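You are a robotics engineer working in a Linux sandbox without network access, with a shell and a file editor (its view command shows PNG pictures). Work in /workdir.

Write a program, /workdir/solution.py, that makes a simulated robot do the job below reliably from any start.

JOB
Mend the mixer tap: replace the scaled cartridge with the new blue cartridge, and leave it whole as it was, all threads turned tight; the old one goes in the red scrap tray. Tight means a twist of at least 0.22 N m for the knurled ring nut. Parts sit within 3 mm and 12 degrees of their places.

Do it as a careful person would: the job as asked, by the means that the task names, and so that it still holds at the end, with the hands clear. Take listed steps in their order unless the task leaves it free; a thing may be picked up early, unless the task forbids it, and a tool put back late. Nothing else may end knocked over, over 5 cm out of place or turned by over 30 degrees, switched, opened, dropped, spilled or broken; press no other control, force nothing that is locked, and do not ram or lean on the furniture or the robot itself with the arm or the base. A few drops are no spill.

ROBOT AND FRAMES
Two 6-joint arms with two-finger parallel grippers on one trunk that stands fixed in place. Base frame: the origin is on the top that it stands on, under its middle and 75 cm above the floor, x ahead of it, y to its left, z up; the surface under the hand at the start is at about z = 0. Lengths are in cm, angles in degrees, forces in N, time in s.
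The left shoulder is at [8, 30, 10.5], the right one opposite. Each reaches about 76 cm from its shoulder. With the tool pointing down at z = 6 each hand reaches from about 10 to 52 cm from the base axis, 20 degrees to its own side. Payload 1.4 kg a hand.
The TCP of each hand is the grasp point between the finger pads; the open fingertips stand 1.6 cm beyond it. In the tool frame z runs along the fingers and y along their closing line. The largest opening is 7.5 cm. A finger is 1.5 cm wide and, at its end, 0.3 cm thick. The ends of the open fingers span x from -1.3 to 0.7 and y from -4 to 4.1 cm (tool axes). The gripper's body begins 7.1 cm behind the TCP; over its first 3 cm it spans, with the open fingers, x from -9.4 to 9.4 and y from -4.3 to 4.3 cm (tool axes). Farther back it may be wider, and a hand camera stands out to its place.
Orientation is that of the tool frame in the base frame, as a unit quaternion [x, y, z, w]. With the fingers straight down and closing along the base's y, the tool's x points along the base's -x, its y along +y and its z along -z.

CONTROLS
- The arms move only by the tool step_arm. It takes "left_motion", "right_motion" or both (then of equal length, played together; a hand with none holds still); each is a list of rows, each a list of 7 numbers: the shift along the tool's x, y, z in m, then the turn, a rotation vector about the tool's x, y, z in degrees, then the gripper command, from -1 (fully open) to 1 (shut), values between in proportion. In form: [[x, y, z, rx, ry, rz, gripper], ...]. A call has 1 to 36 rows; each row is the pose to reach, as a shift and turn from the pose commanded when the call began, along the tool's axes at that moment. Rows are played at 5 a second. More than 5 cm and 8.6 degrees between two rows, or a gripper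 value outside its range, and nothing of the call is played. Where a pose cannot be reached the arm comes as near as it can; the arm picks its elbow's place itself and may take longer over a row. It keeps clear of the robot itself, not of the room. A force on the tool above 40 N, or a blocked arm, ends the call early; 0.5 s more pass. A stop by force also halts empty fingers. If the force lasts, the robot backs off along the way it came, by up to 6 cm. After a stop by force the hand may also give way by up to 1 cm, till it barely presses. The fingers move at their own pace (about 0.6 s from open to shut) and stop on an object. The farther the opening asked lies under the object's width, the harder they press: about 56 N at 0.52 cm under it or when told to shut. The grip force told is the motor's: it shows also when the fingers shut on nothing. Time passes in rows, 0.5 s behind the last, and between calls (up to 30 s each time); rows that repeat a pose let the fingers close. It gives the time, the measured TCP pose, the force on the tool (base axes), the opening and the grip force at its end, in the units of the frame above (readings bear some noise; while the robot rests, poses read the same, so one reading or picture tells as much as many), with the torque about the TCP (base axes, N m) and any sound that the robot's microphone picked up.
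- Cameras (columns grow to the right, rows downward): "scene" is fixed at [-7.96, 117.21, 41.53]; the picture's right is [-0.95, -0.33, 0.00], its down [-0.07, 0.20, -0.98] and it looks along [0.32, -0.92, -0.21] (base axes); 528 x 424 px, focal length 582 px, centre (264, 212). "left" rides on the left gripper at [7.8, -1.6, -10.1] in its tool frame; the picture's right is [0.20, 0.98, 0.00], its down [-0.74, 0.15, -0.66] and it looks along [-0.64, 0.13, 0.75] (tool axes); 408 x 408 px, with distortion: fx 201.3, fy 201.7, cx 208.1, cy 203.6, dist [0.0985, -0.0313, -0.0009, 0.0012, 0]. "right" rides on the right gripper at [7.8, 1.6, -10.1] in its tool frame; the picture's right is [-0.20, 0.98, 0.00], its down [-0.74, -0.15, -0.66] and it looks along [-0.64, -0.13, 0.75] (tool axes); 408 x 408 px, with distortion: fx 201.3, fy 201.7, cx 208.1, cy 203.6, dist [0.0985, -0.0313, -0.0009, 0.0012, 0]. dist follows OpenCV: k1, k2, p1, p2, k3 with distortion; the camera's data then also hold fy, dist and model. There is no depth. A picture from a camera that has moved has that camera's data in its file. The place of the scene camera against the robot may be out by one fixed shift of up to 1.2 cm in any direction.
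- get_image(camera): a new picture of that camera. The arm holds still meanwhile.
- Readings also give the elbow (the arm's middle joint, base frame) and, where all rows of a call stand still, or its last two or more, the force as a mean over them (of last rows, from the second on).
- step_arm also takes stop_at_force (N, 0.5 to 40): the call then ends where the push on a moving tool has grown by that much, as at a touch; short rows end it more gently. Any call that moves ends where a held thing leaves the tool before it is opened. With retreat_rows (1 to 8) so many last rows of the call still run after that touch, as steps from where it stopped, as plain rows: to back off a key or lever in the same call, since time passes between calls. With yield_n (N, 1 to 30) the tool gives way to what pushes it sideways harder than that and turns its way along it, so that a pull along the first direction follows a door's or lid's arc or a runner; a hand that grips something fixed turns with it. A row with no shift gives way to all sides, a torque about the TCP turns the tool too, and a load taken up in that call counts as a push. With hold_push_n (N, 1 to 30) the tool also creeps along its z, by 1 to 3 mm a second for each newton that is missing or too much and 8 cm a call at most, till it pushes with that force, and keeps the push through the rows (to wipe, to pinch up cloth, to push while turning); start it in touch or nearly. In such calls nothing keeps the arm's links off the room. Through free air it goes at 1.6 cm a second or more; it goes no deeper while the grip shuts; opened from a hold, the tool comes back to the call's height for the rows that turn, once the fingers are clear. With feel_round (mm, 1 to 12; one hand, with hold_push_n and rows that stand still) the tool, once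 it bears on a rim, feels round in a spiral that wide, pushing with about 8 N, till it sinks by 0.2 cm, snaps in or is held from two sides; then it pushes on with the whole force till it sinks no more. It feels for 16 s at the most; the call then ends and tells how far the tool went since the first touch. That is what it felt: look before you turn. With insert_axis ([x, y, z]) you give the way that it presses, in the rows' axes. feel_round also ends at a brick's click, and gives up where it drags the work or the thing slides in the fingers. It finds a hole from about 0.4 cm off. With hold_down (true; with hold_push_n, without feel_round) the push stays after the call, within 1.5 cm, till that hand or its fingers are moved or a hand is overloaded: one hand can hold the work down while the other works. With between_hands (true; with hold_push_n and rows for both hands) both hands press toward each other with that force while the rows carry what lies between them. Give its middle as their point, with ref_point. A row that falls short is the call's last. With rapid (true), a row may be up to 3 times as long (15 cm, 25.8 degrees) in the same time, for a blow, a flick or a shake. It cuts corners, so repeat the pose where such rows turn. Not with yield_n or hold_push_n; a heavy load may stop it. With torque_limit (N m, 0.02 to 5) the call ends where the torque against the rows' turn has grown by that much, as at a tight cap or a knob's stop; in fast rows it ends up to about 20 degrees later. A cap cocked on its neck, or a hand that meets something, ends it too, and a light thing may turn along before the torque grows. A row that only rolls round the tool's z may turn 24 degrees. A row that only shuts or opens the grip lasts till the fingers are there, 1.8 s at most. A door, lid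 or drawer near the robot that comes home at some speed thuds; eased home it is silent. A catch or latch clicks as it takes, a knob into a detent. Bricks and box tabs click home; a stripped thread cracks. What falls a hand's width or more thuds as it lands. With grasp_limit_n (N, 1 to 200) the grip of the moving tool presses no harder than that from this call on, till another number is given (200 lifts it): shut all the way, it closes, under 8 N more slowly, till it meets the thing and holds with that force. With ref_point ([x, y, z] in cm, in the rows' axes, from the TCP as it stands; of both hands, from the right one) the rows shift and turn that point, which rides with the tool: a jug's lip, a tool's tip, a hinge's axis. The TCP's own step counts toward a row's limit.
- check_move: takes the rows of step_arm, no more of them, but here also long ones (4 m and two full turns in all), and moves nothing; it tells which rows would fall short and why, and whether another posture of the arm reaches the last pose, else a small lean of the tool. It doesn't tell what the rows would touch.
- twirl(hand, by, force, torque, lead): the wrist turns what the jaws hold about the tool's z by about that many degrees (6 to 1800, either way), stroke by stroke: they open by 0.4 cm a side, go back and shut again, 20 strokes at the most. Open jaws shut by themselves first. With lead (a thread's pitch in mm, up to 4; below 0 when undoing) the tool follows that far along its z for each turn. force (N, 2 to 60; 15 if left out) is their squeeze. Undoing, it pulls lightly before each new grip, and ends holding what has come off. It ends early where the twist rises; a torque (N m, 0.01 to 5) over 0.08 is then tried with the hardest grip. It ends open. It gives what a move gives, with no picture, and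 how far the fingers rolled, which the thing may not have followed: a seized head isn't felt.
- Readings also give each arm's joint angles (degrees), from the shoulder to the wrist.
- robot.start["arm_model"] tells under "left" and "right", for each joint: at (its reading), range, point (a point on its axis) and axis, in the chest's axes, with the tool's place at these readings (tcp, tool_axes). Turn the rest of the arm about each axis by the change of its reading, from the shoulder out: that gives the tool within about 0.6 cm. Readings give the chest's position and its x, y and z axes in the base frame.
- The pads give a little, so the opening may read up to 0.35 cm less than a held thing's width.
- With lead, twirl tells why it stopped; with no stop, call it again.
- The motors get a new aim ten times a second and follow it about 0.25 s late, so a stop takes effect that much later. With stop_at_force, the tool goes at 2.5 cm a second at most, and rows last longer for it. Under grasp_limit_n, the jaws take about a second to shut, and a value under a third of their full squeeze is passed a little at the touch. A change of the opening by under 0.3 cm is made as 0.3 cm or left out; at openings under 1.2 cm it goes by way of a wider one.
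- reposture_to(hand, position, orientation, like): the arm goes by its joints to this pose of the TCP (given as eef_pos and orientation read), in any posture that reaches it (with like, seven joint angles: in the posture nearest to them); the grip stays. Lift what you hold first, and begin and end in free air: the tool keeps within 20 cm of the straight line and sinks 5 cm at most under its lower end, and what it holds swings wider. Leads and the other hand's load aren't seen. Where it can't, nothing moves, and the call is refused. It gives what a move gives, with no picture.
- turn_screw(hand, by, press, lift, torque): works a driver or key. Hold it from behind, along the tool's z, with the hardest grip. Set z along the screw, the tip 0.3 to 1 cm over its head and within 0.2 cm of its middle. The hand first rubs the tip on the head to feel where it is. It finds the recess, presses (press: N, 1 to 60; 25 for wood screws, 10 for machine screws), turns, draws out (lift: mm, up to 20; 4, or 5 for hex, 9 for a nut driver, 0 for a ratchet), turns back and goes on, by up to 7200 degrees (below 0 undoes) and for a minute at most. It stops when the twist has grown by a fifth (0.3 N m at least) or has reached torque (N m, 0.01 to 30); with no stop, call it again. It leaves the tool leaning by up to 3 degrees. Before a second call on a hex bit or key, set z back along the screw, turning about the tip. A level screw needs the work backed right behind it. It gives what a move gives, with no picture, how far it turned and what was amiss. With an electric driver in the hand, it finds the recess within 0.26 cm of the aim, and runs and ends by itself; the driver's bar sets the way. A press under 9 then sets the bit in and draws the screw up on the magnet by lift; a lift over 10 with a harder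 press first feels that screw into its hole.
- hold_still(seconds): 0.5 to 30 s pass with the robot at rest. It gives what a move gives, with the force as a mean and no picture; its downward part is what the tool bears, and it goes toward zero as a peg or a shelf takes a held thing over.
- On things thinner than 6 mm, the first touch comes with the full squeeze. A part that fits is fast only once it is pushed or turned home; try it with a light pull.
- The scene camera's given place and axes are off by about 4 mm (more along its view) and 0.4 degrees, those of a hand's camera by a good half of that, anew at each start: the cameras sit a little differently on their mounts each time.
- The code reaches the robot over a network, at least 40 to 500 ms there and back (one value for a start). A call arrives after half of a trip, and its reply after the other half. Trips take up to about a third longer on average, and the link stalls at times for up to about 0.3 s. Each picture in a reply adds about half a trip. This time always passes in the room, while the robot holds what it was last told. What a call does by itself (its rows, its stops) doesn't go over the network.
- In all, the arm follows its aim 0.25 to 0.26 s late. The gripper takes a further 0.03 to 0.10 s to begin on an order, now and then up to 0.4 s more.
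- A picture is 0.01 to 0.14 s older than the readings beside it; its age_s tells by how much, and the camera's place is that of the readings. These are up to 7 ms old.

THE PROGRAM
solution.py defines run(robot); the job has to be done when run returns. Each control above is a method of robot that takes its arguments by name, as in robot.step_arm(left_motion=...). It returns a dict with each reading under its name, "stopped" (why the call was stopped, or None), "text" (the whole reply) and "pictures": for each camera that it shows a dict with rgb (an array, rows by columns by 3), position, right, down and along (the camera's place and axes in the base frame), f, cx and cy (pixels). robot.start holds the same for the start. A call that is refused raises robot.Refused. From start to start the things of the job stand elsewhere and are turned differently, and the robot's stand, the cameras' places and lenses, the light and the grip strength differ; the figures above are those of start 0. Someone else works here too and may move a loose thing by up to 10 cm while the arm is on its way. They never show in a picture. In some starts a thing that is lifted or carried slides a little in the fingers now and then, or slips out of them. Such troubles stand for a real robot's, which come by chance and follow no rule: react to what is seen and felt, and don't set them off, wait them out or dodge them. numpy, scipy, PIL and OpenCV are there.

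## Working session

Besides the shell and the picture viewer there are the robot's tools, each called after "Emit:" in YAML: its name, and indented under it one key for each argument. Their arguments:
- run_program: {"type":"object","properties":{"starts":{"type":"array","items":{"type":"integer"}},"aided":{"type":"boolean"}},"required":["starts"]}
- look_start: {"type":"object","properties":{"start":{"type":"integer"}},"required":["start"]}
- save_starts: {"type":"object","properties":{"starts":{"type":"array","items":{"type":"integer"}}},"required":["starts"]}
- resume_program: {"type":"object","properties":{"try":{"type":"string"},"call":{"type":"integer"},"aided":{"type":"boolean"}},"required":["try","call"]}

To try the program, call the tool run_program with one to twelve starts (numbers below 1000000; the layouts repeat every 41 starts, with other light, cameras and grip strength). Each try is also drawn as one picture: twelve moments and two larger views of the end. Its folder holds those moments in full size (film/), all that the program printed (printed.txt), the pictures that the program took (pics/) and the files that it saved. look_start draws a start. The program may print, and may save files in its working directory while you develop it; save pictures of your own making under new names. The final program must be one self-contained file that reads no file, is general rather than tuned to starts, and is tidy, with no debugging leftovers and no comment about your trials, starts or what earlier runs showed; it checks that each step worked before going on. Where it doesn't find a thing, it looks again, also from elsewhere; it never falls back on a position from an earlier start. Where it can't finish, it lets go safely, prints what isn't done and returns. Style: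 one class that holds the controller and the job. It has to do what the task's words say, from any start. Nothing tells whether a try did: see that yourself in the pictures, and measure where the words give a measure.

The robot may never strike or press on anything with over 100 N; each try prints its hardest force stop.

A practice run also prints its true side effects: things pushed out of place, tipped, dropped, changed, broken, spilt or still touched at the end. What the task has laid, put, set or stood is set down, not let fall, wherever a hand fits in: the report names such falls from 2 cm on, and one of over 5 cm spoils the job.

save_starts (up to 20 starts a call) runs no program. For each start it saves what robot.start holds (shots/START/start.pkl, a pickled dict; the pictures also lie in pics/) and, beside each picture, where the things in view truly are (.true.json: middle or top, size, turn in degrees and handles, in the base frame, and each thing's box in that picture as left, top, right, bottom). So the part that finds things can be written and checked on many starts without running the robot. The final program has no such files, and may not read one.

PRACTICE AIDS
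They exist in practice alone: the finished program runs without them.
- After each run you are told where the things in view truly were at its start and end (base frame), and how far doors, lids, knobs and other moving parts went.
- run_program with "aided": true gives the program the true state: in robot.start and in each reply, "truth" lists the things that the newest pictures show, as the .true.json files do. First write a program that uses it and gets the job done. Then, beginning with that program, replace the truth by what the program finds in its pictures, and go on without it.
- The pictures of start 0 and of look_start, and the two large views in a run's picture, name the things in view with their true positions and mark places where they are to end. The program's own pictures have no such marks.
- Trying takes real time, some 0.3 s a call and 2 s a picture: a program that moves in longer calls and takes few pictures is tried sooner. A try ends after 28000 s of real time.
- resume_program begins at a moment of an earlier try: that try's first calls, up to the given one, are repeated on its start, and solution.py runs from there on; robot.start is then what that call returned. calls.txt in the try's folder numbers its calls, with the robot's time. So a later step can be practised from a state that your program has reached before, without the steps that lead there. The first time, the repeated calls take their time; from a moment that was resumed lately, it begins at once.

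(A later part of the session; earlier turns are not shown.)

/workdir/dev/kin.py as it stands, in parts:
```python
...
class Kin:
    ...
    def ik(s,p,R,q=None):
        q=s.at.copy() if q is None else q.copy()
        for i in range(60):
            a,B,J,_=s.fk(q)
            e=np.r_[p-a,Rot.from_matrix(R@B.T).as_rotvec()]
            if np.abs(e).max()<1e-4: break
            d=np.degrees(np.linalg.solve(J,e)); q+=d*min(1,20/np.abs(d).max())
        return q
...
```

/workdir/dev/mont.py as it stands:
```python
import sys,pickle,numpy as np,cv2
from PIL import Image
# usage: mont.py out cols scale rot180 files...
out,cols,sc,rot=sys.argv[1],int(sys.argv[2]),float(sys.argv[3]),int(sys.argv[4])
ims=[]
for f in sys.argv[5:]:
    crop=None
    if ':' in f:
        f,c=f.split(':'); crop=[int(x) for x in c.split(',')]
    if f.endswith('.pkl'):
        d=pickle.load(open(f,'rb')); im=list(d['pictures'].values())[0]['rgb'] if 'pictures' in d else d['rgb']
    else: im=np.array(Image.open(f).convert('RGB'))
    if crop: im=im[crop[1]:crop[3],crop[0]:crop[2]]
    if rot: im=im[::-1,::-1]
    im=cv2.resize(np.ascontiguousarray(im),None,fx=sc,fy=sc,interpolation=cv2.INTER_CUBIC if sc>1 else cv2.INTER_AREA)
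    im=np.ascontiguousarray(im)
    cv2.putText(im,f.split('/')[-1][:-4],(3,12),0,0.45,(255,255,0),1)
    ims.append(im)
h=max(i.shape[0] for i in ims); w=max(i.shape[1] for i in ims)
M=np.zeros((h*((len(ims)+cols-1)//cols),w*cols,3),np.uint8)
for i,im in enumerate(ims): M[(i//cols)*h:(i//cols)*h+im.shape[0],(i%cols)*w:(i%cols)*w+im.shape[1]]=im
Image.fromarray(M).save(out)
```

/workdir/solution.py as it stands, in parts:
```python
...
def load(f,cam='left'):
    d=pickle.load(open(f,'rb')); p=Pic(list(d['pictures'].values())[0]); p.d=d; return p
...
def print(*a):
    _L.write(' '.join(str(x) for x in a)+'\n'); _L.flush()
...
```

View /workdir/dev/a.png

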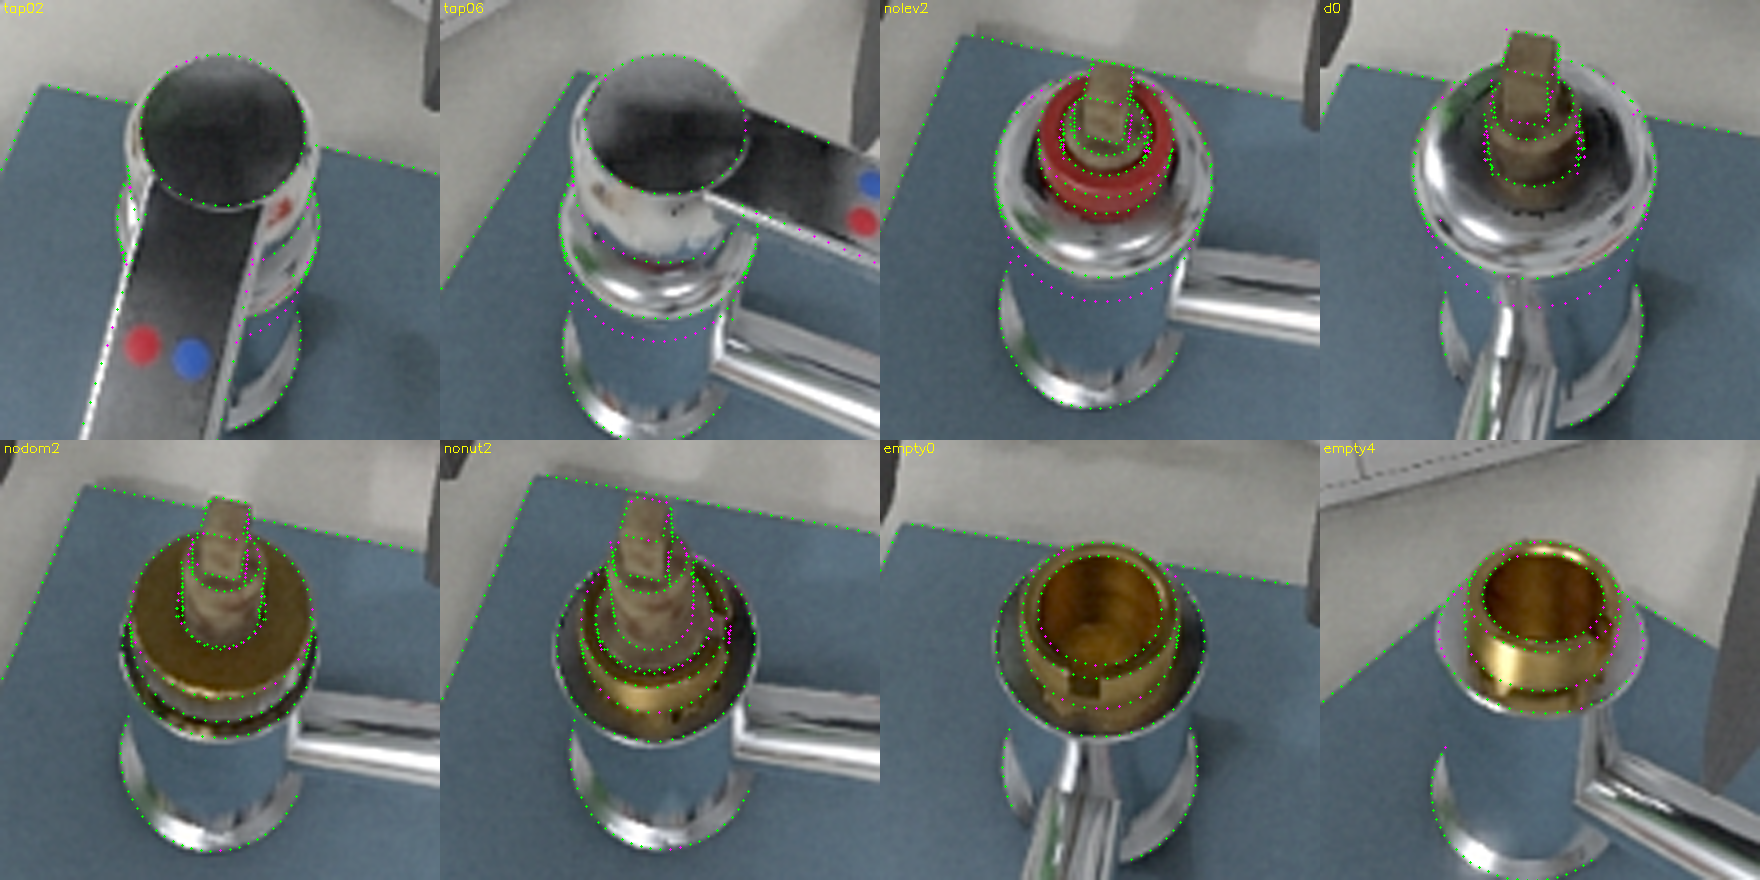

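```bash
cd /workdir && sed -n 1,200p runs/004_start0/solution.py | tail -42; python3 - <<'P'
import sys,pickle; sys.path[:0]=['dev','src']
import numpy as np
from kin import Kin
np.set_printoptions(suppress=True,precision=2,linewidth=200)
K=Kin(pickle.load(open('shots/0/start.pkl','rb'))['arm_model']['left'])
L=pickle.load(open('runs/004_start0/log.pkl','rb'))
prev=None
for i,l in enumerate(L):
    q=np.array(l[4])[[0,1,3,4,5,6]]
    qm=K.ik(l[2],l[3],q); qc=K.ik(l[0],l[1],q)
    if prev is not None: print(i,'dcmd',qc-prev[0],'dmeas',qm-prev[1],'lag',qc-qm,'F',l[5])
    prev=qc,qm
P
```

```text
        s.log.append((s.p,s.R,q,Q,L[s.h+'_joint angles'],L[s.h+'_contact_force'],L[s.h+'_torque']))
        extra=[l for l in L['text'].split('\n') if not l.startswith(('left_','right_','chest','time','left joints','right joints'))]
        if not quiet or extra: print(what,L['time'],np.round(s.p,2),'err',np.round(q-s.p,2),np.round(rv(Q@s.R.T),1),'F',L[s.h+'_contact_force'],'T',L[s.h+'_torque'],'w',L[s.h+'_grip_width'],L[s.h+'_gripper_force'],extra)
        if 'commanded pose is now' in L['text'] or 'out of reach' in L['text']: s.p,s.R=q,Q
    def settle(s,p,R,n=3,**kw):
        s.go(p,R,quiet=True,**kw)
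        for i in range(n):
            q,Q=s.pose()
            if np.linalg.norm(q-p)<0.06 and np.linalg.norm(rv(Q@R.T))<0.4: break
            s.go(s.p+0.8*(p-q),vr(0.8*rv(R@Q.T))@s.R,quiet=True)
        q,Q=s.pose(); print('settled',np.round(p,2),np.round(q-p,2),np.round(rv(Q@R.T),1))
    def snap(s,name,cam=None):
        r=s.r.get_image(camera=cam or s.h)
        r=dict(r); r['cmd']=(s.p,s.R); r['reading']={k:v for k,v in s.last.items() if k!='pictures'}
        pickle.dump(r,open(name+'.pkl','wb'))
        return r
def things(r):
    t=r['truth']
    if isinstance(t,dict): t=t['things']
    return {x['name']:x for x in t if 'centre' in x}
def run(robot):
    a=Arm(robot)
    T=things(robot.start)
    c=np.array(T['dome cover']['centre']); c[2]=0; yaw=T['dome cover']['yaw']+90
    a.go([39,30,19],a.ori([39,30,19],0,12))
    i=0
    for (dx,z,daz,lean) in [(0,26,0,22),(3,22,0,12),(0,18,0,3),(-3,18,0,3),(3,18,-40,3),(0,18,-40,3),(0,18,-80,3),(3,24,-80,18),(0,18,-120,3),(0,18,-80,3),(0,18,-40,3),(0,18,0,3),(0,18,40,3),(3,24,40,18),(0,18,0,3)]:
        az=yaw+daz
        p=c+Rz(az)@[dx,0,z]
        a.go(p,a.fit(p,az,lean)); a.snap(f'tap{i:02d}'); i+=1
    n=len(a.log)
    p0,R0=a.p.copy(),a.R.copy()
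    q0=a.k.ik(p0,R0)
    q0[3]-=8
    for j in range(6):
        for d in [0,0.3,0.6,0.9,1.2,1.5,2,2.5,2.2,1.9,1.6,1.3,1.0,0.5,0]:
            q=q0.copy(); q[j]+=d
            p,R,_,_=a.k.fk(q); a.go(p,R,quiet=True)
            qq=a.k.ik(*a.pose(),q)
            print(j,d,np.round(qq-q,2),a.last['left_contact_force'])
            if d in (0,2.5,1.0): a.snap(f'j{j}_{len(a.log):03d}')
    pickle.dump(a.log,open('log.pkl','wb'))
1 dcmd [ 20.72 -15.05   2.42   2.83  -2.96  47.29] dmeas [ 20.34 -15.29   2.15   3.03  -2.85  45.9 ] lag [ 0.39  0.04 -0.07  0.16  0.21  1.03] F [4.5, -0.5, 3.3]
2 dcmd [-2.8  10.41 -3.22  2.69  1.66 -3.24] dmeas [-2.36  9.93 -2.83  2.37  1.48 -1.47] lag [-0.05  0.51 -0.46  0.47  0.39 -0.75] F [-5.0, 1.9, -3.8]
3 dcmd [ 4.19  1.06  8.19 -0.31  0.96  4.06] dmeas [3.91 1.59 7.42 0.26 0.69 2.53] lag [ 0.23 -0.01  0.32 -0.09  0.66  0.78] F [-0.3, 1.2, 1.7]
4 dcmd [ 4.18 -4.32  4.98 -0.66 -0.04  4.18] dmeas [ 4.2  -3.91  5.15 -0.41  0.25  4.05] lag [ 0.22 -0.42  0.15 -0.34  0.36  0.92] F [4.8, -1.2, 3.4]
5 dcmd [ -0.63  13.06 -16.46   1.38   0.24 -40.63] dmeas [ -0.43  12.76 -16.46   0.7    0.3  -38.95] lag [ 0.02 -0.12  0.15  0.34  0.31 -0.77] F [-1.2, 0.4, 0.5]
6 dcmd [ 1.05 -5.15  6.91  0.25  0.04  1.04] dmeas [ 1.22 -4.94  6.88  0.34 -0.03  0.07] lag [-0.15 -0.33  0.18  0.25  0.38  0.21] F [5.6, -2.5, 2.3]
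7 dcmd [  5.22  -0.59   0.77  -0.17   0.27 -34.79] dmeas [  4.89  -0.58   0.63   0.03   0.29 -33.98] lag [ 0.18 -0.34  0.31  0.04  0.36 -0.6 ] F [5.4, -1.9, 2.8]
8 dcmd [  2.16  -3.23 -10.4   -1.35   0.81   2.01] dmeas [ 2.36 -3.67 -9.93 -0.73  0.55  1.11] lag [-0.02  0.1  -0.16 -0.57  0.63  0.3 ] F [-0.3, 1.4, -2.5]
9 dcmd [  1.99  -1.28  16.06   0.22  -0.59 -37.87] dmeas [  1.74  -1.    15.84  -0.13  -0.62 -36.85] lag [ 0.22 -0.18  0.06 -0.23  0.65 -0.71] F [-0.6, 0.1, -1.0]
10 dcmd [-4.15  4.51 -5.66  1.13 -0.22 35.86] dmeas [-3.99  4.07 -5.27  0.48  0.07 34.42] lag [ 0.07  0.26 -0.33  0.42  0.37  0.72] F [-4.6, 2.4, -4.0]
11 dcmd [-5.22  0.59 -0.77  0.17 -0.27 34.79] dmeas [-5.07  1.17 -1.21  0.3   0.07 34.88] lag [-0.08 -0.33  0.11  0.3   0.03  0.63] F [4.7, -3.1, 3.0]
12 dcmd [-4.6  -3.58  4.57 -0.97 -0.24 35.4 ] dmeas [-4.75 -3.68  4.76 -0.35 -0.05 35.29] lag [ 0.06 -0.23 -0.07 -0.32 -0.16  0.75] F [5.3, -1.7, 2.7]
13 dcmd [-2.23 -6.27  7.41 -1.12 -0.11 37.77] dmeas [-2.23 -6.14  6.97 -0.95  0.02 37.86] lag [ 0.06 -0.36  0.37 -0.5  -0.29  0.66] F [4.9, -2.4, 2.4]
14 dcmd [-7.22 -9.01 -2.88 -2.88 -2.67 -6.74] dmeas [-7.29 -9.13 -2.04 -3.4  -2.57 -5.81] lag [ 0.13 -0.24 -0.47  0.03 -0.39 -0.27] F [0.4, -1.2, -3.4]
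15 dcmd [  9.45  15.28  -4.53   4.     2.78 -31.03] dmeas [  9.21  15.17  -4.91   3.59   1.76 -31.06] lag [ 0.37 -0.13 -0.09  0.44  0.63 -0.24] F [-4.2, 2.6, -3.5]
16 dcmd [-0.  0. -0. -8. -0. -0.] dmeas [-0.08 -0.04 -0.11 -7.04  0.09 -0.39] lag [ 0.45 -0.08  0.02 -0.52  0.54  0.15] F [-3.0, 1.1, -1.7]
17 dcmd [ 0.3  0.  -0.  -0.   0.   0. ] dmeas [ 0.39  0.02 -0.08 -0.11  0.02  0.17] lag [ 0.36 -0.1   0.09 -0.41  0.52 -0.02] F [1.9, 0.3, 1.4]
18 dcmd [ 0.3 -0.   0.   0.   0.  -0. ] dmeas [ 0.32  0.05 -0.08  0.04  0.03 -0.04] lag [ 0.33 -0.15  0.18 -0.45  0.49  0.02] F [0.5, 0.7, 0.8]
19 dcmd [ 0.3 -0.   0.   0.  -0.  -0. ] dmeas [ 0.38 -0.04  0.42 -0.22  0.06  0.02] lag [ 0.25 -0.11 -0.24 -0.23  0.43  0.01] F [4.3, -0.8, 2.3]
20 dcmd [ 0.3 -0.   0.  -0.   0.   0. ] dmeas [ 0.4   0.13 -0.27  0.13  0.04  0.06] lag [ 0.15 -0.24  0.03 -0.36  0.38 -0.05] F [-1.7, 1.5, -3.0]
21 dcmd [ 0.3  0.  -0.   0.   0.   0. ] dmeas [ 0.29 -0.02  0.05 -0.02  0.02 -0.08] lag [ 0.17 -0.21 -0.02 -0.34  0.36  0.03] F [3.3, -1.3, 1.5]
22 dcmd [ 0.5  0.  -0.  -0.   0.   0. ] dmeas [ 0.51 -0.06  0.06 -0.07 -0.04  0.04] lag [ 0.15 -0.15 -0.08 -0.27  0.41 -0.02] F [-2.1, 1.5, -2.9]
23 dcmd [ 0.5  0.  -0.  -0.   0.   0. ] dmeas [ 0.46  0.11 -0.24  0.06 -0.05 -0.01] lag [ 0.19 -0.26  0.16 -0.33  0.46 -0.01] F [-2.7, 2.5, -2.9]
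24 dcmd [-0.3 -0.   0.  -0.   0.   0. ] dmeas [-0.21 -0.04  0.1  -0.06 -0.02  0.04] lag [ 0.1  -0.22  0.06 -0.27  0.47 -0.06] F [0.9, 0.1, 0.9]
25 dcmd [-0.3 -0.   0.  -0.   0.   0. ] dmeas [-0.22 -0.07  0.1  -0.03 -0.03 -0.1 ] lag [ 0.01 -0.15 -0.05 -0.23  0.5   0.05] F [3.2, -1.3, 2.5]
26 dcmd [-0.3  0.  -0.   0.  -0.  -0. ] dmeas [-0.44  0.03  0.01 -0.04 -0.04  0.04] lag [ 0.16 -0.19 -0.06 -0.19  0.54  0.01] F [1.7, -0.5, 2.2]
27 dcmd [-0.3 -0.   0.  -0.   0.   0. ] dmeas [-0.14  0.08 -0.14  0.12  0.08 -0.03] lag [-0.01 -0.27  0.08 -0.31  0.46  0.04] F [-1.2, -0.7, -2.4]
28 dcmd [-0.3 -0.   0.  -0.   0.   0. ] dmeas [-0.22 -0.03 -0.01 -0.06  0.05  0.03] lag [-0.09 -0.24  0.09 -0.26  0.41  0.02] F [-2.4, 1.6, -2.9]
29 dcmd [-0.5  0.  -0.   0.  -0.  -0. ] dmeas [-0.56 -0.04 -0.04 -0.01  0.02  0.03] lag [-0.03 -0.2   0.13 -0.25  0.4  -0.01] F [-2.0, -0.8, -2.2]
30 dcmd [-0.5  0.  -0.   0.  -0.  -0. ] dmeas [-0.71 -0.08  0.12 -0.04 -0.08 -0.12] lag [ 0.18 -0.12  0.01 -0.21  0.47  0.11] F [2.0, -1.4, 0.8]
31 dcmd [0. 0. 0. 0. 0. 0.] dmeas [ 0.04 -0.    0.01 -0.    0.01  0.04] lag [ 0.14 -0.12  0.01 -0.21  0.47  0.07] F [1.6, -1.4, 2.2]
32 dcmd [ 0.   0.3 -0.   0.   0.   0. ] dmeas [ 0.03 -0.02  0.28 -0.35  0.07  0.03] lag [ 0.11  0.2  -0.28  0.14  0.39  0.04] F [3.5, -1.5, 2.1]
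33 dcmd [ 0.   0.3  0.  -0.   0.   0. ] dmeas [ 0.07  0.44 -0.31  0.02  0.03 -0.05] lag [0.04 0.06 0.03 0.12 0.36 0.09] F [-3.1, 1.7, -0.2]
34 dcmd [-0.   0.3 -0.   0.  -0.  -0. ] dmeas [-0.05  0.22  0.11  0.09 -0.01  0.03] lag [ 0.09  0.14 -0.07  0.02  0.37  0.06] F [-2.5, 0.5, -0.6]
35 dcmd [-0.   0.3  0.  -0.  -0.  -0. ] dmeas [-0.04 -0.01  0.25 -0.14 -0.07 -0.03] lag [ 0.13  0.45 -0.32  0.17  0.45  0.09] F [-2.1, 0.9, 0.2]
36 dcmd [ 0.   0.3 -0.   0.   0.   0. ] dmeas [-0.01  0.4  -0.01  0.02 -0.01 -0.02] lag [ 0.14  0.35 -0.31  0.14  0.46  0.1 ] F [-2.4, 1.6, 0.5]
37 dcmd [ 0.   0.5  0.  -0.  -0.  -0. ] dmeas [ 0.1   0.73 -0.04  0.04  0.06  0.09] lag [ 0.05  0.12 -0.27  0.1   0.4   0.02] F [-4.3, 2.3, -1.7]
38 dcmd [-0.   0.5 -0.   0.  -0.   0. ] dmeas [ 0.01  0.27  0.08 -0.09 -0.04 -0.01] lag [ 0.03  0.35 -0.35  0.19  0.44  0.03] F [-2.9, 0.9, -0.1]
39 dcmd [ 0.  -0.3  0.  -0.   0.  -0. ] dmeas [ 0.02  0.11 -0.23  0.12 -0.01 -0.09] lag [ 0.02 -0.07 -0.12  0.08  0.44  0.12] F [-5.5, 1.7, -4.3]
40 dcmd [ 0.  -0.3  0.  -0.   0.   0. ] dmeas [-0.04 -0.19  0.12 -0.09 -0.03  0.07] lag [ 0.06 -0.18 -0.24  0.17  0.47  0.05] F [4.6, -1.2, 3.5]
41 dcmd [ 0.  -0.3  0.  -0.   0.   0. ] dmeas [-0.08 -0.08 -0.24  0.06  0.04  0.06] lag [ 0.14 -0.4  -0.    0.11  0.43 -0.  ] F [4.8, -2.5, 2.5]
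42 dcmd [-0.  -0.3 -0.   0.  -0.  -0. ] dmeas [-0.07 -0.46 -0.    0.14 -0.08 -0.17] lag [ 0.21 -0.23 -0.   -0.04  0.51  0.17] F [5.4, -2.8, 3.4]
43 dcmd [ 0.  -0.3  0.  -0.   0.   0. ] dmeas [ 0.02 -0.08  0.07 -0.08  0.08  0.13] lag [ 0.19 -0.46 -0.07  0.05  0.43  0.04] F [1.2, -1.2, -0.9]
44 dcmd [-0.  -0.5 -0.   0.  -0.  -0. ] dmeas [ 0.01 -0.87  0.11 -0.07  0.02  0.04] lag [ 0.18 -0.09 -0.18  0.12  0.41  0.01] F [5.8, -2.2, 3.3]
45 dcmd [ 0.  -0.5  0.  -0.   0.   0. ] dmeas [ 0.11 -0.11 -0.23  0.18 -0.03 -0.11] lag [ 0.07 -0.48  0.05 -0.06  0.44  0.12] F [1.0, -0.8, -2.5]
46 dcmd [0. 0. 0. 0. 0. 0.] dmeas [ 0.03 -0.09  0.08 -0.08  0.07  0.03] lag [ 0.04 -0.39 -0.03  0.03  0.36  0.09] F [1.2, -0.9, -1.3]
47 dcmd [-0.  -0.   0.3  0.  -0.  -0. ] dmeas [-0.1  -0.39  0.65 -0.17 -0.07  0.02] lag [ 0.14 -0.   -0.38  0.2   0.44  0.07] F [4.5, -3.7, 2.5]
48 dcmd [ 0.   0.   0.3 -0.   0.   0. ] dmeas [ 0.02 -0.09  0.46 -0.04  0.06  0.01] lag [ 0.12  0.09 -0.54  0.24  0.38  0.06] F [-2.8, 0.2, -2.2]
49 dcmd [ 0.  -0.   0.3  0.   0.   0. ] dmeas [ 0.05  0.11 -0.22  0.12  0.01  0.03] lag [ 0.07 -0.02 -0.01  0.12  0.37  0.03] F [-2.1, 0.7, -1.4]
50 dcmd [-0.  -0.   0.3 -0.  -0.   0. ] dmeas [ 0.06 -0.06  0.42  0.05 -0.    0.06] lag [ 0.01  0.05 -0.14  0.07  0.37 -0.03] F [3.3, -1.7, 1.8]
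51 dcmd [0.  0.  0.3 0.  0.  0. ] dmeas [-0.12  0.1   0.3  -0.05 -0.12 -0.11] lag [ 0.13 -0.05 -0.14  0.12  0.49  0.09] F [1.0, -0.1, 1.4]
52 dcmd [ 0.  -0.   0.5  0.   0.   0. ] dmeas [-0.01 -0.01  0.31  0.01  0.06  0.09] lag [ 0.14 -0.04  0.04  0.11  0.43 -0.  ] F [3.0, -0.5, 2.6]
53 dcmd [-0.  -0.   0.5  0.  -0.  -0. ] dmeas [ 0.   -0.02  0.56  0.03  0.02 -0.  ] lag [ 0.14 -0.02 -0.01  0.07  0.41 -0.  ] F [1.4, -1.0, 1.7]
54 dcmd [ 0.   0.  -0.3  0.   0.  -0. ] dmeas [ 0.07  0.05 -0.4  -0.07  0.01 -0.04] lag [ 0.07 -0.07  0.08  0.14  0.4   0.04] F [-4.6, 2.1, -3.9]
55 dcmd [-0.   0.  -0.3 -0.  -0.  -0. ] dmeas [-0.05 -0.05 -0.01  0.06  0.    0.06] lag [ 0.12 -0.03 -0.2   0.08  0.4  -0.02] F [4.6, -2.0, 1.8]
56 dcmd [ 0.  -0.  -0.3 -0.  -0.   0. ] dmeas [-0.07  0.06 -0.1  -0.02 -0.1  -0.06] lag [ 0.18 -0.08 -0.4   0.1   0.5   0.03] F [-2.8, 0.6, -2.4]
57 dcmd [-0.   0.  -0.3  0.   0.  -0. ] dmeas [ 0.01 -0.04 -0.36 -0.11  0.07 -0.1 ] lag [ 0.17 -0.04 -0.35  0.21  0.44  0.14] F [-3.2, 0.9, -3.3]
58 dcmd [ 0.  -0.  -0.3 -0.  -0.   0. ] dmeas [ 0.14  0.08 -0.31  0.13  0.09  0.14] lag [ 0.03 -0.12 -0.34  0.08  0.35 -0.  ] F [0.0, 0.8, -3.0]
59 dcmd [-0.   0.  -0.5  0.   0.   0. ] dmeas [-0.02 -0.07 -0.72 -0.11 -0.09 -0.09] lag [ 0.05 -0.06 -0.11  0.19  0.43  0.09] F [-0.4, 0.4, -0.9]
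60 dcmd [ 0.  -0.  -0.5 -0.  -0.   0. ] dmeas [ 0.09 -0.01 -0.16  0.01 -0.01  0.09] lag [-0.04 -0.04 -0.46  0.18  0.44  0.  ] F [-2.0, 0.3, -3.0]
61 dcmd [0. 0. 0. 0. 0. 0.] dmeas [0. 0. 0. 0. 0. 0.] lag [-0.04 -0.04 -0.46  0.18  0.44  0.  ] F [-1.1, 0.4, -2.5]
62 dcmd [ 0.   0.  -0.   0.3  0.   0. ] dmeas [-0.06  0.02 -0.02  0.   -0.01 -0.06] lag [ 0.03 -0.06 -0.44  0.47  0.45  0.07] F [-0.9, 0.8, -2.0]
63 dcmd [-0.   0.  -0.   0.3 -0.  -0. ] dmeas [ 0.01  0.03 -0.16  0.29  0.03  0.  ] lag [ 0.02 -0.09 -0.27  0.48  0.43  0.06] F [-1.6, 0.1, -2.3]
64 dcmd [-0.   0.  -0.   0.3 -0.  -0. ] dmeas [ 0.01  0.01 -0.15  0.47  0.07  0.09] lag [ 0.01 -0.1  -0.12  0.3   0.36 -0.03] F [-2.0, 0.8, -3.2]
65 dcmd [-0.  -0.  -0.   0.3  0.  -0. ] dmeas [-0.03  0.03 -0.06  0.29 -0.04 -0.02] lag [ 0.03 -0.12 -0.06  0.32  0.4  -0.  ] F [-2.3, 0.4, -3.0]
66 dcmd [-0.  -0.   0.   0.3 -0.  -0. ] dmeas [ 0.03  0.06 -0.14  0.4   0.05 -0.09] lag [ 0.01 -0.18  0.08  0.22  0.35  0.09] F [-0.4, -0.2, -2.1]
67 dcmd [-0.  -0.   0.   0.5  0.  -0. ] dmeas [ 0.01 -0.22  0.19  0.12 -0.06  0.01] lag [-0.    0.04 -0.11  0.6   0.42  0.07] F [5.8, -1.1, 1.9]
68 dcmd [ 0.   0.  -0.   0.5 -0.   0. ] dmeas [-0.04 -0.01  0.01  0.67 -0.05  0.05] lag [ 0.03  0.04 -0.12  0.43  0.46  0.02] F [-1.9, 0.9, -3.0]
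69 dcmd [ 0.   0.  -0.  -0.3  0.  -0. ] dmeas [ 0.03  0.06  0.01 -0.    0.1   0.02] lag [ 0.01 -0.02 -0.13  0.13  0.37  0.01] F [-3.8, 2.2, -3.9]
70 dcmd [-0.  -0.   0.  -0.3 -0.  -0. ] dmeas [-0.06  0.05 -0.03  0.07 -0.07 -0.06] lag [ 0.07 -0.06 -0.11 -0.24  0.44  0.06] F [-1.5, 0.7, -0.7]
71 dcmd [-0.  -0.   0.  -0.3 -0.  -0. ] dmeas [-0.07  0.03 -0.07 -0.12 -0.04 -0.06] lag [ 0.14 -0.09 -0.04 -0.42  0.48  0.13] F [-5.1, 2.2, -2.2]
72 dcmd [ 0.   0.  -0.  -0.3  0.   0. ] dmeas [-0.01 -0.07  0.26 -0.61  0.02  0.13] lag [ 0.14 -0.02 -0.3  -0.11  0.46 -0.  ] F [-1.8, 0.3, -2.3]
73 dcmd [-0.  -0.   0.  -0.3  0.  -0. ] dmeas [ 0.09  0.   -0.11 -0.14  0.04 -0.02] lag [ 0.05 -0.02 -0.19 -0.27  0.42  0.02] F [-2.8, 1.5, -3.3]
74 dcmd [-0.   0.  -0.  -0.5 -0.  -0. ] dmeas [-0.09  0.01 -0.16 -0.51  0.04  0.05] lag [ 0.14 -0.02 -0.02 -0.26  0.37 -0.04] F [2.6, -2.0, 2.0]
75 dcmd [-0.  -0.   0.  -0.5 -0.  -0. ] dmeas [ 0.   -0.03  0.22 -0.6   0.   -0.11] lag [ 0.14  0.01 -0.25 -0.15  0.37  0.07] F [5.4, -1.7, 2.5]
76 dcmd [ 0.  0. -0. -0.  0.  0.] dmeas [-0.07 -0.04  0.06 -0.18 -0.04 -0.07] lag [ 0.21  0.05 -0.31  0.02  0.41  0.14] F [-2.3, 0.3, -3.1]
77 dcmd [-0.  -0.   0.   0.   0.3 -0. ] dmeas [-0.13  0.01 -0.04  0.03 -0.    0.09] lag [ 0.34  0.03 -0.27 -0.    0.72  0.05] F [-2.5, -0.1, -2.5]
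78 dcmd [-0.  -0.   0.   0.   0.3 -0. ] dmeas [ 0.09  0.15 -0.21  0.16  0.36  0.05] lag [ 0.25 -0.12 -0.06 -0.17  0.65 -0.01] F [-0.8, -1.0, -1.6]
79 dcmd [ 0.  -0.   0.  -0.   0.3  0. ] dmeas [ 0.12 -0.08  0.02 -0.1   0.41  0.09] lag [ 0.13 -0.04 -0.08 -0.07  0.55 -0.09] F [-2.6, 1.5, -2.5]
80 dcmd [ 0.  -0.   0.  -0.   0.3  0. ] dmeas [-0.05 -0.02  0.08 -0.08  0.14 -0.17] lag [ 0.17 -0.02 -0.16  0.02  0.71  0.08] F [-0.6, -0.5, -1.6]
81 dcmd [-0.   0.  -0.   0.   0.3 -0. ] dmeas [-0.05  0.1  -0.09  0.19  0.28  0.04] lag [ 0.22 -0.12 -0.07 -0.18  0.73  0.04] F [1.7, -1.6, 2.5]
82 dcmd [-0.   0.  -0.  -0.   0.5  0. ] dmeas [ 0.11 -0.31  0.56 -0.26  0.59  0.05] lag [ 0.11  0.2  -0.62  0.08  0.64 -0.01] F [4.0, -2.1, 2.9]
83 dcmd [ 0.   0.  -0.  -0.   0.5  0. ] dmeas [-0.02  0.07 -0.13 -0.02  0.46 -0.17] lag [ 0.13  0.13 -0.49  0.11  0.67  0.16] F [0.8, -1.0, -0.5]
84 dcmd [ 0.   0.  -0.  -0.  -0.3  0. ] dmeas [ 0.13  0.06 -0.08  0.09  0.12  0.12] lag [ 0.    0.07 -0.41  0.01  0.26  0.04] F [0.0, 0.0, -0.9]
85 dcmd [ 0.  -0.   0.  -0.  -0.3  0. ] dmeas [-0.13  0.09 -0.31 -0.01 -0.15 -0.12] lag [ 0.13 -0.02 -0.09  0.02  0.1   0.16] F [2.2, -0.5, 1.4]
86 dcmd [-0.   0.  -0.   0.  -0.3 -0. ] dmeas [ 0.22 -0.13 -0.01 -0.18 -0.02  0.11] lag [-0.09  0.11 -0.09  0.2  -0.18  0.05] F [-4.8, 1.5, -3.3]
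87 dcmd [-0.   0.  -0.   0.  -0.3 -0. ] dmeas [-0.18  0.01  0.07  0.27 -0.12  0.06] lag [ 0.09  0.1  -0.16 -0.07 -0.36 -0.01] F [5.2, -2.0, 3.5]
88 dcmd [ 0.  -0.   0.  -0.  -0.3  0. ] dmeas [ 0.12  0.11 -0.06 -0.05  0.01  0.01] lag [-0.03 -0.01 -0.1  -0.02 -0.67 -0.02] F [-1.5, -0.5, -1.8]
89 dcmd [-0.   0.  -0.   0.  -0.5 -0. ] dmeas [-0.16 -0.19  0.36 -0.21 -0.69 -0.09] lag [ 0.12  0.18 -0.46  0.2  -0.48  0.07] F [2.4, -1.8, 1.3]
90 dcmd [-0.   0.   0.  -0.  -0.5 -0. ] dmeas [-0.01  0.12 -0.09  0.08 -0.64  0.05] lag [ 0.14  0.06 -0.37  0.12 -0.34  0.03] F [2.1, -1.7, 1.1]
91 dcmd [0. 0. 0. 0. 0. 0.] dmeas [ 0.02  0.01 -0.04  0.03  0.    0.02] lag [ 0.12  0.05 -0.33  0.09 -0.34  0.01] F [2.6, -1.4, 0.6]
92 dcmd [ 0.  -0.  -0.   0.  -0.   0.3] dmeas [0. 0. 0. 0. 0. 0.] lag [ 0.12  0.05 -0.33  0.09 -0.34  0.31] F [2.8, -1.7, 1.7]
93 dcmd [ 0.   0.  -0.   0.   0.   0.3] dmeas [-0.07  0.09 -0.29 -0.03 -0.13 -0.06] lag [ 0.19 -0.04 -0.04  0.12 -0.21  0.67] F [-5.0, 1.9, -3.7]
94 dcmd [-0.  -0.   0.   0.  -0.   0.3] dmeas [0. 0. 0. 0. 0. 0.] lag [ 0.19 -0.04 -0.04  0.12 -0.21  0.97] F [-5.9, 1.5, -3.2]
95 dcmd [ 0.   0.  -0.  -0.   0.   0.3] dmeas [-0.02 -0.07 -0.07  0.07 -0.03  0.71] lag [ 0.21  0.03  0.03  0.05 -0.18  0.56] F [2.3, -1.5, 1.8]
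96 dcmd [-0.  -0.   0.   0.  -0.   0.3] dmeas [-0.03  0.08 -0.05  0.06 -0.07 -0.03] lag [ 0.24 -0.05  0.08 -0.01 -0.11  0.89] F [-0.3, -0.1, 1.3]
97 dcmd [ 0.   0.  -0.  -0.   0.   0.5] dmeas [-0.   -0.01 -0.01 -0.04 -0.03  0.7 ] lag [ 0.25 -0.04  0.09  0.03 -0.08  0.69] F [-3.4, 1.1, -3.7]
98 dcmd [-0.  -0.   0.  -0.   0.   0.5] dmeas [ 0.18 -0.03  0.05 -0.05  0.25  0.77] lag [ 0.06 -0.01  0.04  0.08 -0.34  0.41] F [-5.5, 2.5, -3.4]
99 dcmd [ 0.   0.  -0.  -0.  -0.  -0.3] dmeas [-0.13  0.05 -0.07  0.04 -0.18 -0.11] lag [ 0.19 -0.06  0.11  0.05 -0.15  0.23] F [-4.8, 1.5, -4.1]
100 dcmd [ 0.  -0.   0.  -0.   0.  -0.3] dmeas [0. 0. 0. 0. 0. 0.] lag [ 0.19 -0.06  0.11  0.05 -0.15 -0.07] F [-4.9, 2.1, -3.2]
101 dcmd [ 0.  -0.   0.  -0.   0.  -0.3] dmeas [ 0.13 -0.08  0.04 -0.05  0.08 -0.02] lag [ 0.07  0.02  0.06  0.09 -0.23 -0.35] F [2.8, -1.1, 2.0]
102 dcmd [ 0.  -0.   0.  -0.   0.  -0.3] dmeas [0. 0. 0. 0. 0. 0.] lag [ 0.07  0.02  0.06  0.09 -0.23 -0.65] F [1.7, -1.3, 2.0]
103 dcmd [-0.   0.  -0.  -0.  -0.  -0.3] dmeas [-0.05 -0.05  0.42  0.04 -0.07 -0.52] lag [ 0.11  0.06 -0.36  0.05 -0.16 -0.44] F [4.3, -2.4, 2.8]
104 dcmd [ 0.   0.  -0.   0.   0.  -0.5] dmeas [ 0.08  0.11 -0.36 -0.01 -0.01 -0.62] lag [ 0.04 -0.05  0.    0.06 -0.15 -0.32] F [-3.9, 1.6, -4.0]
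105 dcmd [-0.   0.  -0.   0.  -0.  -0.5] dmeas [-0.05 -0.01 -0.04  0.05 -0.05 -0.52] lag [ 0.09 -0.04  0.04  0.01 -0.09 -0.3 ] F [0.7, -0.4, -1.6]
```

```bash
cd /workdir && cat runs/008_start0/log.txt | cut -c1-230 | sed -n 1,45p; python3 dev/mont.py dev/a.png 2 3 0 runs/007_start0/fin75.pkl:60,140,370,330 runs/007_start0/rfin75.pkl:50,140,360,330 runs/007_start0/fin30.pkl:60,140,370,330 runs/007_start0/fin00.pkl:60,140,370,330
```

```text
settled [32.34 15.26 13.96] [0.02 0.01 0.04] [-0.   0.  -0.2]
look n0 100 [32.91 14.81  0.03] [ -0.02  -2.11 -66.3 ]
    mixer tap [30.5, 15.0, 4.9] y-64.0 t0; blue cart [36.8, 37.1, 4.5] y-90.0 t0; red colla [33.4, 46.0, 1.6] y-89.0 t0; knurled r [32.0, 15.8, 9.7] y-180.0 t0; dome cove [24.5, 43.9, 2.2] y-88.0 t0; mixer lev [25.9, 51.4, 2.3] y-
go 429.7 [32.27 15.28 13.94] err [0.14 0.03 0.05] [-0.2 -0.4  0.2] F [-6.0, 1.5, -2.6] T [0.02, -0.08, 0.05] w 5.51 0.0 []
settled [32.42 15.1  10.71] [-0.02 -0.05  0.02] [-0.1  0.2 -0.2]
look s0a 97 [32.72 14.52 -0.13] [  1.03  -3.33 -66.37]
    mixer tap [30.5, 15.0, 4.9] y-64.0 t0; blue cart [36.8, 37.1, 4.5] y-90.0 t0; red colla [33.4, 46.0, 1.6] y-89.0 t0; knurled r [32.0, 15.8, 9.7] y-180.0 t0; dome cove [24.5, 43.9, 2.2] y-88.0 t0; mixer lev [25.9, 51.4, 2.3] y-
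settled [31.95 14.78 10.55] [-0.02  0.1  -0.03] [ 0.4 -0.   0.1]
go 443.8 [32.05 14.5  10.6 ] err [-0.18  0.43  0.13] [ 1.1 -0.1 -1.1] F [-1.2, 1.4, 6.1] T [0.04, -0.03, -0.12] w 3.85 26.8 []
go 445.1 [32.05 14.5  11.1 ] err [-0.15  0.4  -0.26] [ 1.2  0.1 -0.9] F [-6.8, 4.1, -9.8] T [-0.3, -0.45, -0.09] w 3.85 27.6 []
    mixer tap [30.5, 15.0, 4.9] y-64.0 t0; blue cart [36.8, 37.1, 4.5] y-90.0 t0; red colla [33.4, 46.0, 1.6] y-89.0 t0; knurled r [32.0, 15.8, 9.8] y-86.0 t0; dome cove [24.5, 43.9, 2.2] y-88.0 t0; mixer lev [25.9, 51.4, 2.3] y-9
settled [31.95 14.78 10.59] [0.07 0.04 0.04] [-0.1 -0.  -0.1]
look s1a 92 [32.68 14.46 -0.06] [  0.56  -3.19 -66.5 ]
    mixer tap [30.5, 15.0, 4.9] y-64.0 t0; blue cart [36.8, 37.1, 4.5] y-90.0 t0; red colla [33.4, 46.0, 1.6] y-89.0 t0; knurled r [32.0, 15.8, 9.8] y-86.0 t0; dome cove [24.5, 43.9, 2.2] y-88.0 t0; mixer lev [25.9, 51.4, 2.3] y-9
settled [31.98 14.78 10.65] [0.   0.04 0.03] [0.1 0.1 0. ]
go 463.8 [32.08 14.5  10.7 ] err [-0.23  0.44  0.17] [ 0.9 -0.1 -1.5] F [2.3, 3.8, 10.0] T [-0.2, -0.28, -0.09] w 3.85 27.1 []
go 465.0 [32.08 14.5  11.2 ] err [-0.17  0.43 -0.26] [ 1.2  0.  -1.3] F [-7.7, 4.8, -9.1] T [-0.27, -0.5, -0.09] w 3.85 27.9 []
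    mixer tap [30.5, 15.0, 4.9] y-64.0 t0; blue cart [36.8, 37.1, 4.5] y-90.0 t0; red colla [33.4, 46.0, 1.6] y-89.0 t0; knurled r [32.0, 15.8, 9.8] y9.0 t0; dome cove [24.5, 43.9, 2.2] y-88.0 t0; mixer lev [25.9, 51.4, 2.3] y-90.
settled [31.98 14.78 10.69] [0.07 0.   0.08] [-0.2 -0.2  0.3]
look s2a 94 [32.71 14.42 -0.09] [  1.87  -3.14 -65.86]
    mixer tap [30.5, 15.0, 4.9] y-64.0 t0; blue cart [36.8, 37.1, 4.5] y-90.0 t0; red colla [33.4, 46.0, 1.6] y-89.0 t0; knurled r [32.0, 15.8, 9.8] y9.0 t0; dome cove [24.5, 43.9, 2.2] y-88.0 t0; mixer lev [25.9, 51.4, 2.3] y-90.
settled [31.88 14.53 10.65] [-0.06 -0.   -0.  ] [ 0.1  0.1 -0. ]
go 483.7 [31.99 14.26 10.7 ] err [-0.14  0.59  0.13] [ 1.5  0.1 -1.2] F [3.4, 1.5, 7.1] T [0.06, -0.03, -0.07] w 3.89 26.9 []
go 484.9 [31.99 14.26 11.2 ] err [-0.11  0.59 -0.27] [ 1.5  0.1 -1. ] F [-4.1, 4.0, -8.9] T [-0.2, -0.31, -0.05] w 3.89 26.1 []
    mixer tap [30.5, 15.0, 4.9] y-64.0 t0; blue cart [36.8, 37.1, 4.5] y-90.0 t0; red colla [33.4, 46.0, 1.6] y-89.0 t0; knurled r [32.0, 15.8, 9.8] y102.0 t0; dome cove [24.5, 43.9, 2.2] y-88.0 t0; mixer lev [25.9, 51.4, 2.3] y-9
settled [31.88 14.53 10.69] [ 0.03 -0.12  0.04] [-0.1 -0.3 -0.2]
look s3a 95 [32.66 14.34 -0.03] [  1.84  -3.1  -65.92]
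    mixer tap [30.5, 15.0, 4.9] y-64.0 t0; blue cart [36.8, 37.1, 4.5] y-90.0 t0; red colla [33.4, 46.0, 1.6] y-89.0 t0; knurled r [32.0, 15.8, 9.8] y102.0 t0; dome cove [24.5, 43.9, 2.2] y-88.0 t0; mixer lev [25.9, 51.4, 2.3] y-9
settled [31.84 14.46 10.76] [-0.06  0.03 -0.03] [ 0.1  0.  -0.2]
go 503.7 [31.95 14.18 10.8 ] err [-0.08  0.68  0.12] [ 1.9 -0.3 -1.7] F [2.0, 2.4, 8.7] T [-0.13, -0.15, -0.1] w 3.85 26.1 []
go 505.0 [31.95 14.18 11.3 ] err [-0.08  0.64 -0.29] [ 1.9 -0.1 -1.3] F [-6.5, 5.6, -8.0] T [-0.32, -0.44, -0.07] w 3.85 25.9 []
    mixer tap [30.5, 15.0, 4.9] y-64.0 t0; blue cart [36.8, 37.1, 4.5] y-90.0 t0; red colla [33.4, 46.0, 1.6] y-89.0 t0; knurled r [32.0, 15.8, 9.9] y-166.0 t0; dome cove [24.5, 43.9, 2.2] y-88.0 t0; mixer lev [25.9, 51.4, 2.3] y-
settled [31.84 14.46 10.8 ] [-0.01 -0.08  0.04] [-0.2 -0.2 -0.3]
look s4a 96 [32.71 14.39 -0.05] [  1.13  -3.39 -66.25]
    mixer tap [30.5, 15.0, 4.9] y-64.0 t0; blue cart [36.8, 37.1, 4.5] y-90.0 t0; red colla [33.4, 46.0, 1.6] y-89.0 t0; knurled r [32.0, 15.8, 9.9] y-166.0 t0; dome cove [24.5, 43.9, 2.2] y-88.0 t0; mixer lev [25.9, 51.4, 2.3] y-
settled [31.91 14.64 10.78] [-0.07  0.1  -0.06] [ 0.4  0.2 -0.2]
go 523.8 [32.02 14.37 10.83] err [-0.2   0.4   0.11] [ 1.1  0.1 -1.5] F [3.3, 0.4, 5.0] T [-0.08, -0.15, -0.07] w 3.92 26.7 []
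go 525.0 [32.02 14.37 11.33] err [-0.16  0.43 -0.3 ] [ 1.1  0.1 -1.2] F [-5.4, 2.6, -10.4] T [-0.06, -0.29, -0.08] w 3.92 26.6 []
    mixer tap [30.5, 15.0, 4.9] y-64.0 t0; blue cart [36.8, 37.1, 4.5] y-90.0 t0; red colla [33.4, 46.0, 1.6] y-89.0 t0; knurled r [32.0, 15.8, 9.9] y-72.0 t0; dome cove [24.5, 43.9, 2.2] y-88.0 t0; mixer lev [25.9, 51.4, 2.3] y-9
settled [31.91 14.64 10.82] [0.09 0.02 0.1 ] [-0.   0.1 -0.2]
look s5a 94 [32.64 14.34 -0.07] [  1.89  -3.09 -65.89]
    mixer tap [30.5, 15.0, 4.9] y-64.0 t0; blue cart [36.8, 37.1, 4.5] y-90.0 t0; red colla [33.4, 46.0, 1.6] y-89.0 t0; knurled r [32.0, 15.8, 9.9] y-72.0 t0; dome cove [24.5, 43.9, 2.2] y-88.0 t0; mixer lev [25.9, 51.4, 2.3] y-9
settled [31.81 14.45 10.8 ] [ 0.04 -0.01  0.05] [-0.1 -0.1  0. ]
go 544.3 [31.92 14.17 10.85] err [-0.08  0.67  0.13] [ 1.6 -0.4 -0.7] F [3.0, 1.9, 8.3] T [0.07, 0.03, -0.04] w 3.89 27.7 []
go 545.6 [31.92 14.17 11.35] err [-0.02  0.65 -0.13] [ 1.7 -0.2 -0.4] F [-4.6, 4.8, -3.0] T [0.02, -0.07, -0.02] w 3.89 27.4 []
```

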